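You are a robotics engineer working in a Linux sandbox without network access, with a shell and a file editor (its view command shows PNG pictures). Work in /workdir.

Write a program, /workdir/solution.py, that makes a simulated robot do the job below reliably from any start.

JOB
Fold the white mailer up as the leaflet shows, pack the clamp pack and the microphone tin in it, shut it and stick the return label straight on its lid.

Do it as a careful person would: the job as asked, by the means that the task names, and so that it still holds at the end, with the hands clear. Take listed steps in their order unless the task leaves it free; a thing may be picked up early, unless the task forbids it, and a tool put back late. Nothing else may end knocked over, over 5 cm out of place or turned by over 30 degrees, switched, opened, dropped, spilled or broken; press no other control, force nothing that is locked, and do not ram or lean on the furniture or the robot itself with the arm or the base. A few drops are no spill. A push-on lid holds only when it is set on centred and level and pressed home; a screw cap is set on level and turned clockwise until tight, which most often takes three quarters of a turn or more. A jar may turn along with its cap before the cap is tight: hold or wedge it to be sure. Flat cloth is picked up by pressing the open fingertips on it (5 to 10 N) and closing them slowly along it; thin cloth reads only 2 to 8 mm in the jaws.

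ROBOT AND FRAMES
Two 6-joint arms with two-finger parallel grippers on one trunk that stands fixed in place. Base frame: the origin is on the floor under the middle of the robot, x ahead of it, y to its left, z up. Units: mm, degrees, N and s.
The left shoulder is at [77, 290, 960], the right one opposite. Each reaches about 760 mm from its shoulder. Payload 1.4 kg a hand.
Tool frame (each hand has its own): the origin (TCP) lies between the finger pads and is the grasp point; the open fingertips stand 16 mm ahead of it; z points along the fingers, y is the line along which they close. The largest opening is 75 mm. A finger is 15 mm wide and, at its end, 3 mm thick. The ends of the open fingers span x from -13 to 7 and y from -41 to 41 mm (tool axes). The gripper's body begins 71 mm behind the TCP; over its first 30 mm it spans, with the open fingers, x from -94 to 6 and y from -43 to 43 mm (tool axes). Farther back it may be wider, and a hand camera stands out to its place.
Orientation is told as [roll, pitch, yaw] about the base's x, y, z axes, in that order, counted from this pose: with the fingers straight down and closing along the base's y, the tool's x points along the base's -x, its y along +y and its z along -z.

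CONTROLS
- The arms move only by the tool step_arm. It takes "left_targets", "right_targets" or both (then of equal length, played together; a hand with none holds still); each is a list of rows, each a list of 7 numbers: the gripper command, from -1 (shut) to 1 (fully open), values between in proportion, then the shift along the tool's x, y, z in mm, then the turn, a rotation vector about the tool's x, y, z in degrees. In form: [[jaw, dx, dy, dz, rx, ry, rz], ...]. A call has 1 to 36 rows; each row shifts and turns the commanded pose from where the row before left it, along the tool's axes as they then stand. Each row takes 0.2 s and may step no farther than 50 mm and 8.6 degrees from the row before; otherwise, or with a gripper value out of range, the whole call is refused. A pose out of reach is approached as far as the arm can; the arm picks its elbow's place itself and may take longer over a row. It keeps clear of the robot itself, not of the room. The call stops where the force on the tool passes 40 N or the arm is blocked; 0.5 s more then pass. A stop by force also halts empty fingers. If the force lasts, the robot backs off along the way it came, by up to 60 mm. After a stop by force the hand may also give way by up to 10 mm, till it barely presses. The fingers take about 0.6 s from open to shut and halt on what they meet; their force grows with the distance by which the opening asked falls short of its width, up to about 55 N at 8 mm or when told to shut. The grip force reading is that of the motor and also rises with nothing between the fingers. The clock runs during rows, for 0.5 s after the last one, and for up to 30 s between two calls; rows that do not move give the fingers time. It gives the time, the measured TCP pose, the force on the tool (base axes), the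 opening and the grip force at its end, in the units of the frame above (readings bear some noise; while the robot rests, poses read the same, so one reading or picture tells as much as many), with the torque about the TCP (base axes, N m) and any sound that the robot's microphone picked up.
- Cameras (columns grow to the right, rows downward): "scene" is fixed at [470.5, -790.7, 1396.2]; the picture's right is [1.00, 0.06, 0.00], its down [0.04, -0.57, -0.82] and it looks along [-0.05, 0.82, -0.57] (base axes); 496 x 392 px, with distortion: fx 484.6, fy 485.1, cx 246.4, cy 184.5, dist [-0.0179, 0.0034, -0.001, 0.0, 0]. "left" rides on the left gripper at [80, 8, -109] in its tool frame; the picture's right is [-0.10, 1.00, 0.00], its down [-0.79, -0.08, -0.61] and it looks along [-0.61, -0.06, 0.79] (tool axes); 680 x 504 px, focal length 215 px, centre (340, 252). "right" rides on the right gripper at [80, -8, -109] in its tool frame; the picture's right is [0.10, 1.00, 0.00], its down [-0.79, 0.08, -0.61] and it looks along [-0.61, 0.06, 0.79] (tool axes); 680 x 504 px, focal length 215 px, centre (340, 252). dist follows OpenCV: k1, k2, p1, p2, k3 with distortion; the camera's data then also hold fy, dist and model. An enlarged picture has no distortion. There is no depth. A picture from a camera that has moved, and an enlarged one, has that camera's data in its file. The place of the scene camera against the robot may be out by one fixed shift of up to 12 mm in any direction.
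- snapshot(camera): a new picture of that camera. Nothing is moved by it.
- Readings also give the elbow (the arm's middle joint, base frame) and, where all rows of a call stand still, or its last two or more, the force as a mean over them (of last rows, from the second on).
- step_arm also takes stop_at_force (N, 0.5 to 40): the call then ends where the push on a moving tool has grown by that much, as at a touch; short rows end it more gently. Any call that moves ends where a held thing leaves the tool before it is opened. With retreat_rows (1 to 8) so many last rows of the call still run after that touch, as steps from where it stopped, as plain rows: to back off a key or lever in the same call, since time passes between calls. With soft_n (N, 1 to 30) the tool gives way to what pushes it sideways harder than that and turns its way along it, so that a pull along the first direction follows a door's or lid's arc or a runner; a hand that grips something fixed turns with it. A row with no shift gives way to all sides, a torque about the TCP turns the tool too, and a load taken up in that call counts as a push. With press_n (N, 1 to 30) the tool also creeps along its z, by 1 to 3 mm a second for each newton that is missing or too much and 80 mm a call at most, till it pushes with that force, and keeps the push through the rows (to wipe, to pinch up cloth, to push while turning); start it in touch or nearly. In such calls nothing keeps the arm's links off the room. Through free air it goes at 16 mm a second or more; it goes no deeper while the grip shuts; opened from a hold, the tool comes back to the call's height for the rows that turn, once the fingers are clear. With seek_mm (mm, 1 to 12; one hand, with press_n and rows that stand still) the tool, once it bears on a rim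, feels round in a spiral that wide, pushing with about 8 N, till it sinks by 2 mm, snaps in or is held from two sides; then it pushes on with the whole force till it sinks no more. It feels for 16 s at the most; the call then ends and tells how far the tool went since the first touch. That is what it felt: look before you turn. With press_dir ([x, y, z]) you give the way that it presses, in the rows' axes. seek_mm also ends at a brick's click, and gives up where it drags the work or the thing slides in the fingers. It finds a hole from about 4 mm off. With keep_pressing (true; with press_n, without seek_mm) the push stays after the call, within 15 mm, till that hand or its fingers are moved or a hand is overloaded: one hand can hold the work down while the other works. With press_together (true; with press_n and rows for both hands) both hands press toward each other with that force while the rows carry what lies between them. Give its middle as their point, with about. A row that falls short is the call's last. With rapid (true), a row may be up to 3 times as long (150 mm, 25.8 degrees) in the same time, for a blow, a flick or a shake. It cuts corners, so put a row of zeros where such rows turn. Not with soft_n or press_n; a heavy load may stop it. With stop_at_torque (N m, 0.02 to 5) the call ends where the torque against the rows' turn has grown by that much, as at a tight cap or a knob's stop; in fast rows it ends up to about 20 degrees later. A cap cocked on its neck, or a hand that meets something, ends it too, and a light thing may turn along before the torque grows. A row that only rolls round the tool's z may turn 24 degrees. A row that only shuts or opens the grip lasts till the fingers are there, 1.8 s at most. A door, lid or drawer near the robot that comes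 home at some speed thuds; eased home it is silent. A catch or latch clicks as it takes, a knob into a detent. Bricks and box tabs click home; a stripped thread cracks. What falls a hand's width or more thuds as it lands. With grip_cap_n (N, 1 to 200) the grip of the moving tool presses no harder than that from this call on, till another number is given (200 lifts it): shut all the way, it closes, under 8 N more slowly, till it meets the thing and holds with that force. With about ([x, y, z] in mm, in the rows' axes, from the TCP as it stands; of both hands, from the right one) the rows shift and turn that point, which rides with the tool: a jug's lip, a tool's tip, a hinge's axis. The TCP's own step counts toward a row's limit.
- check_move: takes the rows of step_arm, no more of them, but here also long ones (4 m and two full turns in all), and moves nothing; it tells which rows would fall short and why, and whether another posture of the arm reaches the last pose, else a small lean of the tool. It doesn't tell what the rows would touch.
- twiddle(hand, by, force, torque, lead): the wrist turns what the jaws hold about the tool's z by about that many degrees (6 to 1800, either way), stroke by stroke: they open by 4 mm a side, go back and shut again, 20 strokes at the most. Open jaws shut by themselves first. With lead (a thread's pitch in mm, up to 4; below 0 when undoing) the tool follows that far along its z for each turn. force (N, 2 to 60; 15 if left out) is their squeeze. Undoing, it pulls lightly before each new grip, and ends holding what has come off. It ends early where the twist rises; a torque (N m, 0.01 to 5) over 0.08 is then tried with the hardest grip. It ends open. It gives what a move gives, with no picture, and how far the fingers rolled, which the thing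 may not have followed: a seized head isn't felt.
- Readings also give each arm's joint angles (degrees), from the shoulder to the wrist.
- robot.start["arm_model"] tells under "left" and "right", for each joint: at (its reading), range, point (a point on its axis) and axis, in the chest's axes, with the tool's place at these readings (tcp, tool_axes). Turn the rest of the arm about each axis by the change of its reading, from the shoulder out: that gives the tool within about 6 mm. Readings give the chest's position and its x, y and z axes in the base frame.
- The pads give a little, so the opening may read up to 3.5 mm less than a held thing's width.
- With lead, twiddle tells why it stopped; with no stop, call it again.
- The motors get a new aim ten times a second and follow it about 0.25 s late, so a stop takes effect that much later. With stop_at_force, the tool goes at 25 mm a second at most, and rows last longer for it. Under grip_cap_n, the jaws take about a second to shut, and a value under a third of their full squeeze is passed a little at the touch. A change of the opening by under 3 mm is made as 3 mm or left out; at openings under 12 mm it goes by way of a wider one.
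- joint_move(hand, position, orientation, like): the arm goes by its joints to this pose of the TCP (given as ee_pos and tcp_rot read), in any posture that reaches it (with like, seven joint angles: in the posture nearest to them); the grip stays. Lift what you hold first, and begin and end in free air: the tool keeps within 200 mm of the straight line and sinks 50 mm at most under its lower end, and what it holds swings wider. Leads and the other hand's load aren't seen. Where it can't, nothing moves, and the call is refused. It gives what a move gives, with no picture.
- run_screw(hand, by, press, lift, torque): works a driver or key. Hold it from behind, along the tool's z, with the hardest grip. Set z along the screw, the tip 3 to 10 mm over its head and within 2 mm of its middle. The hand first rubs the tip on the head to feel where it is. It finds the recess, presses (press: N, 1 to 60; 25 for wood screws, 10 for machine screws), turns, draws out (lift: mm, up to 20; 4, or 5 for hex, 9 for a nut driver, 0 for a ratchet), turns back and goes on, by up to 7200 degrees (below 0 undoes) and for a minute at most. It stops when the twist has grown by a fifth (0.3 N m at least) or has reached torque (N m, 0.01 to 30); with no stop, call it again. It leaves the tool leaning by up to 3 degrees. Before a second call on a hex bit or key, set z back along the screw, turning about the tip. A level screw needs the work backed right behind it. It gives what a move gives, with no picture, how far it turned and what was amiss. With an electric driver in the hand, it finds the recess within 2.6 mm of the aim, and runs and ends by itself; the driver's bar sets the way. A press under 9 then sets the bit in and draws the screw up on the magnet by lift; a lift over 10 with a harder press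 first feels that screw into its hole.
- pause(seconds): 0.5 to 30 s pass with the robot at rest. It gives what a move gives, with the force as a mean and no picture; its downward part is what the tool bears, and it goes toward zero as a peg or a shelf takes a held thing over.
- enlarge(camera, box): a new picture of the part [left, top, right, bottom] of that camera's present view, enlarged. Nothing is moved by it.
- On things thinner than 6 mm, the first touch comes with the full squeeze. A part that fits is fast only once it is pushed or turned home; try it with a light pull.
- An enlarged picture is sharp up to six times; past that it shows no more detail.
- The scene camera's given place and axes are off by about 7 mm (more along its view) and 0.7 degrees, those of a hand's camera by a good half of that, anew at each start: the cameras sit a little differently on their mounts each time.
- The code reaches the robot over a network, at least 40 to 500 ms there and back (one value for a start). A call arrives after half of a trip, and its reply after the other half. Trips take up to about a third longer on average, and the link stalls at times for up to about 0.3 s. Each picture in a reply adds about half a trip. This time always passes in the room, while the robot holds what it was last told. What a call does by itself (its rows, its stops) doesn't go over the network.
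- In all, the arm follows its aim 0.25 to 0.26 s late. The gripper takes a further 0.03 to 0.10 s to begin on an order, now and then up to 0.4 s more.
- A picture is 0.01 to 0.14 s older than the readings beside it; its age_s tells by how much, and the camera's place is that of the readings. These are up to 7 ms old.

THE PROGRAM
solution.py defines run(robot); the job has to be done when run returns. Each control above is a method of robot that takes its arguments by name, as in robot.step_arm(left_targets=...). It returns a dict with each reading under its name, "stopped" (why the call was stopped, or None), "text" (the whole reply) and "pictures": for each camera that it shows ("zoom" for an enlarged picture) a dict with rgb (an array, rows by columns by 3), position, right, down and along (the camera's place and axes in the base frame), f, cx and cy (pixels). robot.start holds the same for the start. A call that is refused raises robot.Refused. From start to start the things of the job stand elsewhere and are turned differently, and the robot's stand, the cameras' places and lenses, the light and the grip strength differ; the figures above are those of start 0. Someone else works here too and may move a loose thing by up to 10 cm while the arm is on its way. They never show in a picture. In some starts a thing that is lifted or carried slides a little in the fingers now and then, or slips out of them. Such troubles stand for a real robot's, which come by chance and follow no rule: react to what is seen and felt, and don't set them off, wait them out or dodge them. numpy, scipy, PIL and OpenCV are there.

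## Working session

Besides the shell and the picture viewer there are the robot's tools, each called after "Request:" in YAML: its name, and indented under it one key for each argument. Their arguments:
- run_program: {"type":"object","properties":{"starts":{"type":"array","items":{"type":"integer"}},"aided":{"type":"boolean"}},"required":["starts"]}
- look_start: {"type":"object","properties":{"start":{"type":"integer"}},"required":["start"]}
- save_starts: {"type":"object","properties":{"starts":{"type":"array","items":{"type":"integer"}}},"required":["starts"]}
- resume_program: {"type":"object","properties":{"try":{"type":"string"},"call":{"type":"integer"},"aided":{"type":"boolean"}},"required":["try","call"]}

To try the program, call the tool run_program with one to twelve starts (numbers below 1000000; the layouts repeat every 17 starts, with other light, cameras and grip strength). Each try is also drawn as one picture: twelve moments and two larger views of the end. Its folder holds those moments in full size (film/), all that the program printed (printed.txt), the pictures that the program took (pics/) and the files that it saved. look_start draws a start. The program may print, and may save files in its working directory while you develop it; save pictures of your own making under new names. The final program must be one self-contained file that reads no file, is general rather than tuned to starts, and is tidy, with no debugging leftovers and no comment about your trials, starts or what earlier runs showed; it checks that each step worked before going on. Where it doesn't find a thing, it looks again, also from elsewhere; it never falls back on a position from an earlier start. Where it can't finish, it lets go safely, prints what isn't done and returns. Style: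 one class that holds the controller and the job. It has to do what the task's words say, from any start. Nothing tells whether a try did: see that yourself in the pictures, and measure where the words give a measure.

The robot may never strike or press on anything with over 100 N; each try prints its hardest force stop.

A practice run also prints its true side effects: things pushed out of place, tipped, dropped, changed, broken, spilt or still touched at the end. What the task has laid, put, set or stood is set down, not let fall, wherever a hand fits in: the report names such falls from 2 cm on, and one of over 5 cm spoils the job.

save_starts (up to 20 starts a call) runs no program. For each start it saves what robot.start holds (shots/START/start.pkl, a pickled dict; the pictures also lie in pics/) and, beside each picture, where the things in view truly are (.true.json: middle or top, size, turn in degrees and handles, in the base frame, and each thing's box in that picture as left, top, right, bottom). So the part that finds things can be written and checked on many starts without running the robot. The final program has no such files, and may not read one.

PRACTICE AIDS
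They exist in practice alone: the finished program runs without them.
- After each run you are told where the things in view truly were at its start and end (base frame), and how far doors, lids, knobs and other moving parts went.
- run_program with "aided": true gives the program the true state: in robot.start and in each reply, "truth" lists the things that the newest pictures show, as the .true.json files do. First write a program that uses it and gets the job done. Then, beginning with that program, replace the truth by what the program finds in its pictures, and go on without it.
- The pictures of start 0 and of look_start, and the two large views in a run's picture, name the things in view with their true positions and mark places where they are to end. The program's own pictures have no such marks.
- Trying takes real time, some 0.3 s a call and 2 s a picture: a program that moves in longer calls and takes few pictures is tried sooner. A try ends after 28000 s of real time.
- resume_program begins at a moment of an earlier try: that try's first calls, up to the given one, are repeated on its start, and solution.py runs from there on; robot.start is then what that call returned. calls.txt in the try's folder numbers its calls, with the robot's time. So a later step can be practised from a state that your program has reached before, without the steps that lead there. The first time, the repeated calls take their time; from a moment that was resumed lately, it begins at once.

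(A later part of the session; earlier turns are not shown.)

Request:
run_program:
  starts: [232,221,235]
  aided: true

```text
start 232: the program ran to its end; ended at 1096 s after 673 calls; force stops 1, the hardest at 40 N; side effects: none; picture: runs/116_start232/film.png
truly, at the start (base frame, mm): white mailer middle [311.0, -13.0, 741.0], turned -81.0 degrees; clamp pack middle [278.0, 298.0, 752.0], turned -55.0 degrees; white mailer inside top [315.0, -12.0, 743.0], turned -81.0 degrees; microphone tin middle [361.0, 347.0, 752.0], turned -59.0 degrees; return label middle [330.0, -316.0, 815.0], turned -122.0 degrees; white mailer left inner wall middle [284.0, 160.0, 741.0], turned to -0.0 degrees (shut 90.0, open 0.0); white mailer left wall top middle [289.0, 130.0, 741.0], turned to -0.0 degrees (shut 90.0, open 0.0); white mailer right outer wall middle [328.0, -123.0, 741.0], turned to -0.0 degrees (shut 90.0, open 0.0); white mailer left outer wall middle [294.0, 98.0, 741.0], turned to -0.0 degrees (shut 90.0, open 0.0); white mailer right wall top middle [333.0, -155.0, 741.0], turned to -0.0 degrees (shut 90.0, open 0.0); white mailer right front ear middle [249.0, -126.0, 741.0], turned to -0.0 degrees (shut 90.0, open 0.0); white mailer right inner wall middle [338.0, -185.0, 741.0], turned to -0.0 degrees (shut 90.0, open 0.0); white mailer left back ear middle [373.0, 101.0, 741.0], turned to 0.0 degrees (shut 90.0, open 0.0); white mailer right back ear middle [404.0, -102.0, 741.0], turned to 0.0 degrees (shut 90.0, open 0.0); white mailer left front ear middle [218.0, 77.0, 741.0], turned to -0.0 degrees (shut 90.0, open 0.0); white mailer front wall middle [232.0, -25.0, 741.0], turned to 0.0 degrees (shut 90.0, open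 0.0)
truly, at the end (base frame, mm): white mailer middle [391.0, 50.0, 741.0], turned -88.0 degrees; clamp pack middle [389.0, 18.0, 751.0], turned 1.0 degrees; microphone tin middle [386.0, 77.0, 751.0], turned -66.0 degrees; return label middle [393.0, 50.0, 798.0], turned -89.0 degrees; label feeder middle [364.0, -338.0, 777.0], turned -122.0 degrees; loan tray middle [319.0, 322.0, 744.0], turned -59.0 degrees; white mailer left wall top middle [387.0, 130.0, 799.0], turned to 77.7 degrees (shut 90.0, open 0.0); white mailer left front ear middle [358.0, 129.0, 769.0], turned to 89.5 degrees (shut 90.0, open 0.0); white mailer left outer wall middle [387.0, 133.0, 770.0], turned to 89.6 degrees (shut 90.0, open 0.0); white mailer left inner wall middle [388.0, 126.0, 772.0], turned to 101.4 degrees (shut 90.0, open 0.0); white mailer left lid wing middle [389.0, 121.0, 776.0], turned to 91.6 degrees (shut 90.0, open 0.0); white mailer lid middle [391.0, 50.0, 796.0], turned to 91.5 degrees (shut 90.0, open 0.0); white mailer front wall middle [339.0, 48.0, 770.0], turned to 89.3 degrees (shut 90.0, open 0.0); white mailer tuck flap middle [342.0, 48.0, 769.0], turned to 88.0 degrees (shut 90.0, open 0.0); white mailer right wall top middle [394.0, -30.0, 799.0], turned to 83.2 degrees (shut 90.0, open 0.0); white mailer right front ear middle [364.0, -32.0, 769.0], turned to 89.4 degrees (shut 90.0, open 0.0)
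truly, parts that move: white mailer left inner wall turns from 90 (shut) to 0 (open) degrees: -0 at the start, -0 to 103.3 on the way, 101.4 at the end; white mailer left wall top turns from 90 (shut) to 0 (open) degrees: -0 at the start, -0 to 99.1 on the way, 77.7 at the end; white mailer right outer wall turns from 90 (shut) to 0 (open) degrees: -0 at the start, -0 to 90.4 on the way, 89.5 at the end; white mailer left outer wall turns from 90 (shut) to 0 (open) degrees: -0 at the start, -0 to 90.5 on the way, 89.6 at the end; white mailer right wall top turns from 90 (shut) to 0 (open) degrees: -0 at the start, -0 to 99.1 on the way, 83.2 at the end; white mailer right front ear turns from 90 (shut) to 0 (open) degrees: -0 at the start, -78.9 to 172 on the way, 89.4 at the end; white mailer right inner wall turns from 90 (shut) to 0 (open) degrees: -0 at the start, -0 to 99.8 on the way, 96 at the end; white mailer left back ear turns from 90 (shut) to 0 (open) degrees: 0 at the start, 0 to 172 on the way, 89.5 at the end
A step went wrong and is taken up again: stopped in row 2 (right hand): the force on the tool passed its limit at 40 N (the readings are from after the stop); the commanded pose is now the measured one

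start 221: the program ran to its end; ended at 1023 s after 649 calls; force stops 0; side effects: none; picture: runs/116_start221/film.png
truly, at the start (base frame, mm): white mailer middle [432.0, -6.0, 741.0], turned -121.0 degrees; clamp pack middle [453.0, 277.0, 752.0], turned -25.0 degrees; white mailer inside top [435.0, -8.0, 743.0], turned -121.0 degrees; microphone tin middle [500.0, 360.0, 752.0], turned -29.0 degrees; return label middle [460.0, -315.0, 815.0], turned -101.0 degrees; white mailer right front ear middle [312.0, -54.0, 741.0], turned to -0.0 degrees (shut 90.0, open 0.0); white mailer right wall top middle [358.0, -130.0, 741.0], turned to -0.0 degrees (shut 90.0, open 0.0); white mailer right inner wall middle [342.0, -156.0, 741.0], turned to -0.0 degrees (shut 90.0, open 0.0); white mailer right outer wall middle [374.0, -102.0, 741.0], turned to -0.0 degrees (shut 90.0, open 0.0); white mailer left front ear middle [417.0, 122.0, 741.0], turned to -0.0 degrees (shut 90.0, open 0.0); white mailer front wall middle [364.0, 35.0, 741.0], turned to 0.0 degrees (shut 90.0, open 0.0); loan tray middle [477.0, 318.0, 744.0], turned -29.0 degrees; white mailer right back ear middle [447.0, -135.0, 741.0], turned to 0.0 degrees (shut 90.0, open 0.0); white mailer left wall top middle [506.0, 117.0, 741.0], turned to -0.0 degrees (shut 90.0, open 0.0); white mailer left outer wall middle [489.0, 90.0, 741.0], turned to -0.0 degrees (shut 90.0, open 0.0); white mailer left inner wall middle [522.0, 144.0, 741.0], turned to -0.0 degrees (shut 90.0, open 0.0)
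truly, at the end (base frame, mm): white mailer middle [390.0, 44.0, 741.0], turned -87.0 degrees; clamp pack middle [389.0, 12.0, 751.0], turned 3.0 degrees; white mailer inside top [394.0, 44.0, 743.0], turned -87.0 degrees; microphone tin middle [384.0, 71.0, 751.0], turned -34.0 degrees; return label middle [395.0, 44.0, 798.0], turned -86.0 degrees; white mailer left wall top middle [385.0, 124.0, 799.0], turned to 78.4 degrees (shut 90.0, open 0.0); label feeder middle [500.0, -323.0, 777.0], turned -101.0 degrees; white mailer left front ear middle [356.0, 122.0, 769.0], turned to 89.5 degrees (shut 90.0, open 0.0); white mailer left outer wall middle [385.0, 127.0, 770.0], turned to 89.6 degrees (shut 90.0, open 0.0); white mailer left inner wall middle [385.0, 120.0, 772.0], turned to 100.7 degrees (shut 90.0, open 0.0); white mailer left lid wing middle [387.0, 115.0, 776.0], turned to 91.3 degrees (shut 90.0, open 0.0); loan tray middle [477.0, 318.0, 744.0], turned -29.0 degrees; white mailer right wall top middle [394.0, -36.0, 799.0], turned to 81.6 degrees (shut 90.0, open 0.0); white mailer lid middle [390.0, 44.0, 796.0], turned to 91.4 degrees (shut 90.0, open 0.0); white mailer right front ear middle [365.0, -38.0, 769.0], turned to 89.4 degrees (shut 90.0, open 0.0); white mailer front wall middle [338.0, 41.0, 770.0], turned to 89.2 degrees (shut 90.0, open 0.0)
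truly, parts that move: white mailer right front ear turns from 90 (shut) to 0 (open) degrees: -0 at the start, -77.7 to 172 on the way, 89.4 at the end; white mailer right wall top turns from 90 (shut) to 0 (open) degrees: -0 at the start, -0 to 99.3 on the way, 81.6 at the end; white mailer right inner wall turns from 90 (shut) to 0 (open) degrees: -0 at the start, -0 to 111.5 on the way, 97.6 at the end; white mailer right outer wall turns from 90 (shut) to 0 (open) degrees: -0 at the start, -0 to 90.5 on the way, 89.6 at the end; white mailer left front ear turns from 90 (shut) to 0 (open) degrees: -0 at the start, -77.7 to 172 on the way, 89.5 at the end; white mailer front wall turns from 90 (shut) to 0 (open) degrees: 0 at the start, 0 to 160.9 on the way, 89.2 at the end; white mailer right back ear turns from 90 (shut) to 0 (open) degrees: 0 at the start, 0 to 169.8 on the way, 89.5 at the end; white mailer left wall top turns from 90 (shut) to 0 (open) degrees: -0 at the start, -0 to 98.7 on the way, 78.4 at the end

start 235: the program ran to its end; ended at 1280 s after 713 calls; force stops 1, the hardest at 45 N; side effects: none; picture: runs/116_start235/film.png
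truly, at the start (base frame, mm): white mailer middle [469.0, 3.0, 741.0], turned -107.0 degrees; clamp pack middle [422.0, 292.0, 752.0], turned -25.0 degrees; white mailer inside top [472.0, 2.0, 743.0], turned -107.0 degrees; microphone tin middle [469.0, 376.0, 752.0], turned -29.0 degrees; return label middle [557.0, -340.0, 815.0], turned -105.0 degrees; white mailer right front ear middle [364.0, -72.0, 741.0], turned to -0.0 degrees (shut 90.0, open 0.0); white mailer front wall middle [392.0, 26.0, 741.0], turned to 0.0 degrees (shut 90.0, open 0.0); white mailer right outer wall middle [436.0, -104.0, 741.0], turned to -0.0 degrees (shut 90.0, open 0.0); white mailer right wall top middle [427.0, -134.0, 741.0], turned to -0.0 degrees (shut 90.0, open 0.0); white mailer right inner wall middle [418.0, -164.0, 741.0], turned to -0.0 degrees (shut 90.0, open 0.0); white mailer left front ear middle [423.0, 124.0, 741.0], turned to -0.0 degrees (shut 90.0, open 0.0); white mailer right back ear middle [514.0, -117.0, 741.0], turned to 0.0 degrees (shut 90.0, open 0.0); white mailer back wall middle [545.0, -20.0, 741.0], turned to -0.0 degrees (shut 90.0, open 0.0); white mailer left outer wall middle [501.0, 111.0, 741.0], turned to -0.0 degrees (shut 90.0, open 0.0); white mailer left wall top middle [510.0, 141.0, 741.0], turned to -0.0 degrees (shut 90.0, open 0.0); white mailer left inner wall middle [519.0, 171.0, 741.0], turned to -0.0 degrees (shut 90.0, open 0.0)
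truly, at the end (base frame, mm): white mailer middle [381.0, 65.0, 741.0], turned -81.0 degrees; clamp pack middle [382.0, 29.0, 751.0], turned 7.0 degrees; white mailer inside top [385.0, 65.0, 743.0], turned -81.0 degrees; microphone tin middle [372.0, 89.0, 751.0], turned -30.0 degrees; return label middle [384.0, 66.0, 799.0], turned -80.0 degrees; white mailer left wall top middle [368.0, 144.0, 799.0], turned to 81.2 degrees (shut 90.0, open 0.0); white mailer left front ear middle [339.0, 139.0, 769.0], turned to 89.4 degrees (shut 90.0, open 0.0); white mailer left outer wall middle [368.0, 147.0, 770.0], turned to 89.6 degrees (shut 90.0, open 0.0); white mailer left inner wall middle [369.0, 140.0, 772.0], turned to 98.0 degrees (shut 90.0, open 0.0); loan tray middle [445.0, 334.0, 744.0], turned -29.0 degrees; white mailer left lid wing middle [371.0, 135.0, 776.0], turned to 91.7 degrees (shut 90.0, open 0.0); white mailer lid middle [381.0, 65.0, 796.0], turned to 91.3 degrees (shut 90.0, open 0.0); white mailer front wall middle [329.0, 57.0, 770.0], turned to 89.3 degrees (shut 90.0, open 0.0); white mailer tuck flap middle [332.0, 57.0, 769.0], turned to 88.3 degrees (shut 90.0, open 0.0); white mailer right wall top middle [393.0, -15.0, 799.0], turned to 83.2 degrees (shut 90.0, open 0.0); white mailer right front ear middle [364.0, -19.0, 769.0], turned to 89.4 degrees (shut 90.0, open 0.0)
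truly, parts that move: white mailer right front ear turns from 90 (shut) to 0 (open) degrees: -0 at the start, -74.8 to 172 on the way, 89.4 at the end; white mailer front wall turns from 90 (shut) to 0 (open) degrees: 0 at the start, 0 to 160 on the way, 89.3 at the end; white mailer right outer wall turns from 90 (shut) to 0 (open) degrees: -0 at the start, -0 to 90.5 on the way, 89.5 at the end; white mailer right wall top turns from 90 (shut) to 0 (open) degrees: -0 at the start, -0 to 99 on the way, 83.2 at the end; white mailer right inner wall turns from 90 (shut) to 0 (open) degrees: -0 at the start, -0 to 99 on the way, 96 at the end; white mailer left front ear turns from 90 (shut) to 0 (open) degrees: -0 at the start, -74.8 to 172 on the way, 89.4 at the end; white mailer right back ear turns from 90 (shut) to 0 (open) degrees: 0 at the start, 0 to 172 on the way, 89.5 at the end; white mailer back wall turns from 90 (shut) to 0 (open) degrees: -0 at the start, -0.2 to 91.4 on the way, 91.1 at the end
A step went wrong and is taken up again: the mailer does not look as it should
A step went wrong and is taken up again: stopped in row 10 (right hand): the force on the tool passed its limit at 45 N (the readings are from after the stop); the commanded pose is now the measured one
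```

```bash
cd /workdir && cp tmp/final_v2.py solution.py; grep -H "trouble" runs/116_*/lines.txt | cut -c1-170
```

```text
runs/116_start232/lines.txt:150 trouble in prise_front: stopped in row 2 (right hand): the force on the tool passed its limit at 40 N (the readings are from after the sto
runs/116_start235/lines.txt:381 trouble in inspect: the mailer does not look as it should L(1,80,32) d(3,-4,1) r(-1,0,-1) F(-0,1,8) w9 R(-8,-210,138) d(-2,-0,-3) r(0,1,-1
runs/116_start235/lines.txt:636 trouble in stick_label: stopped in row 10 (right hand): the force on the tool passed its limit at 45 N (the readings are from after the st
```

```bash
cd /workdir; cmp solution.py tmp/final_v2.py && cmp solution.py runs/115_start245/solution.py && echo "solution.py = tested v2"; awk '$1+0>=612 || seen {seen=1; print}' runs/116_start235/lines.txt | cut -c1-200 | head -50; sed -n '630,640p' runs/116_start235/calls.txt
```

```text
solution.py = tested v2
613   see q0.24 moved 16 err 1,1,-1 lid=67/67 flap=107/104
613 > lid @381,43,5 F=89 B=91 lid=67 flap=104 LFe=89 RFe=89 LBe=90 RBe=90 Lo=90 Ro=90 Lt=81 Rt=83 Li=98 Ri=96 Lw=92 Rw=91 |box 1,1,1 y-1 t0
614 taken L(4,44,77) d(2,-2,3) r(-1,-0,-0) F(-0,-0,2) w0 F=89 B=91 lid=71 flap=103 LFe=89 LBe=90 Lo=90 Lt=81 Li=98 Lw=92 Rw=91 |box 1,1,1 y-1 t0
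615 press L(1,45,57) d(1,-3,4) r(-1,0,0) F(0,1,4) w0 F=89 B=91 lid=92 flap=89 LFe=89 LBe=90 Lo=90 Lt=81 Li=98 Lw=92 Rw=91 |box 1,1,1 y-1 t0
616 press L(1,46,56) d(0,-4,5) r(-1,0,-0) F(1,-0,10) w0 F=89 B=91 lid=92 flap=89 LFe=89 LBe=90 Lo=90 Lt=81 Li=98 Lw=92 Rw=91 |box 1,1,1 y-1 t0
617 press L(0,47,56) d(1,-5,5) r(-2,0,-0) F(0,0,14) w0 F=89 B=91 lid=92 flap=89 LFe=89 LBe=90 Lo=90 Lt=81 Li=98 Lw=92 Rw=91 |box 1,1,1 y-1 t0
626   see q0.29 moved 1 err 1,1,-1 lid=91 flap=101
626 > lid @381,42,5 LFe=89 RFe=89 LBe=90 RBe=90 Lo=90 Ro=90 Lt=81 Rt=83 Li=98 Ri=96 Lw=92 Rw=91 |box 1,1,1 y-1 t0
628   match return label 0.79 err [-1.9 -3.6  0.5] true yaw -114 tilt 0
   find return label 0.79 [ 530.  -374.   815.5] 160
   warmth 0.55658865 0.12272759
   stance 45 0 0
632   match return label 0.82 err [-3.  -4.5  0.5] true yaw -114 tilt 0
   refind 0.82 [-1. -1.  0.] 1
634 beside R(90,-421,75) d(1,-1,-2) r(0,0,-0) F(-3,1,1) w42 lid=91 LFe=89 LBe=90 Lo=90 Lt=81 Li=98 Lw=92 |box 1,1,1 y-1 t0
635 bent R(95,-424,90) d(8,-4,10) r(-0,-2,0) F(0,1,-2) w42 lid=91 LFe=89 LBe=90 Lo=90 Lt=81 Li=98 Lw=92 |box 1,1,1 y-1 t0
   ! 636 stopped in row 10 (right hand): the force on the tool passed its limit at 45 N (the readings are from after the stop); the command
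636 trouble in stick_label: stopped in row 10 (right hand): the force on the tool passed its limit at 45 N (the readings are from after the stop); the commanded pose is now the measured one L(-10,210,
650   see q0.29 moved 1 err -0,1,-1 lid=92/91
   on lid 0.000 41.460712
652   match return label 0.77 err [-1.8 -2.3  0.5] true yaw -114 tilt 2
   find return label 0.77 [ 534.  -372.   815.5] 164
   warmth 0.53866994 0.12513188
   stance 45 0 0
656   match return label 0.82 err [-2.9 -3.2  0.5] true yaw -114 tilt 2
   refind 0.82 [-1. -1.  0.] -2
659 beside R(94,-419,75) d(-1,-2,-4) r(-0,1,0) F(1,2,1) w42 lid=91 LFe=89 LBe=90 Lo=90 Lt=81 Li=98 Lw=92 |box -0,1,1 y-1 t0
660 bent R(103,-423,93) d(4,-2,8) r(-0,-1,0) F(0,0,-2) w42 lid=91 LFe=89 LBe=90 Lo=90 Lt=81 Li=98 Lw=92 |box -0,1,1 y-1 t0
661 pinch R(92,-420,82) d(-1,2,1) r(-0,-0,0) F(2,-0,0) w0 lid=91 LFe=89 LBe=90 Lo=90 Lt=81 Li=98 Lw=92 |box -0,1,1 y-1 t0
666   match return label 0.39 err [ 1.1 -3.5 -4.8] true yaw -153 tilt 77
   held 0.39 -70 27 -2 -3
668   see q0.43 moved 2 err 0,4,-1 
670 over R(16,-2,121) d(3,1,-3) r(-0,0,0) F(-2,-2,0) w0 F=89 B=91 lid=91 flap=89 Ro=90 Lt=81 Rt=83 Li=98 Ri=96 Lw=92 Rw=91 |box 0,4,1 y-1 t0
671 laid R(-17,1,75) d(-4,-2,-12) r(-0,1,-0) F(0,-1,2) w0 F=89 B=91 lid=83 flap=96 RFe=89 Lt=81 Rt=83 Li=98 Ri=96 Lw=92 Rw=91 |box 0,4,1 y-1 t0
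689   see q0.24 moved 5 err 0,-0,0 lid=70
   on lid 0.124 23.376501
711   see q0.26 moved 0 err 0,0,-0 lid=92
   on lid 0.130 1.9193882
630 1115.7 s step_arm
631 1116.8 s step_arm
632 1117.1 s enlarge
633 1118.9 s step_arm
634 1120.0 s step_arm
635 1123.5 s step_arm
636 1126.2 s step_arm
637 1127.8 s step_arm
638 1129.5 s step_arm
639 1130.9 s step_arm
640 1132.5 s step_arm
```

```bash
cd /workdir && cmp solution.py tmp/final_v2.py && cmp solution.py runs/115_start245/solution.py && echo same && wc -l solution.py && python3 -m py_compile solution.py && echo compiles && grep -nE "open\(|pickle|truth|imwrite|np\.load|np\.save|\.save\(" solution.py | head; grep -nE "^class |^def " solution.py; grep -niE "start [0-9]|trial|debug|earlier run" solution.py | head
```

```text
same
1823 solution.py
compiles
82:def turn(x=0.0, y=0.0, z=0.0):
87:def turn_of(R):
92:def unit(v):
96:class MailerJob:
1822:def run(robot):
739:        scores = np.array([self.agreement(pictures, trial, ignored)[0] + self.cover(pictures, trial, ignored)
740:                           for trial in tried])
```

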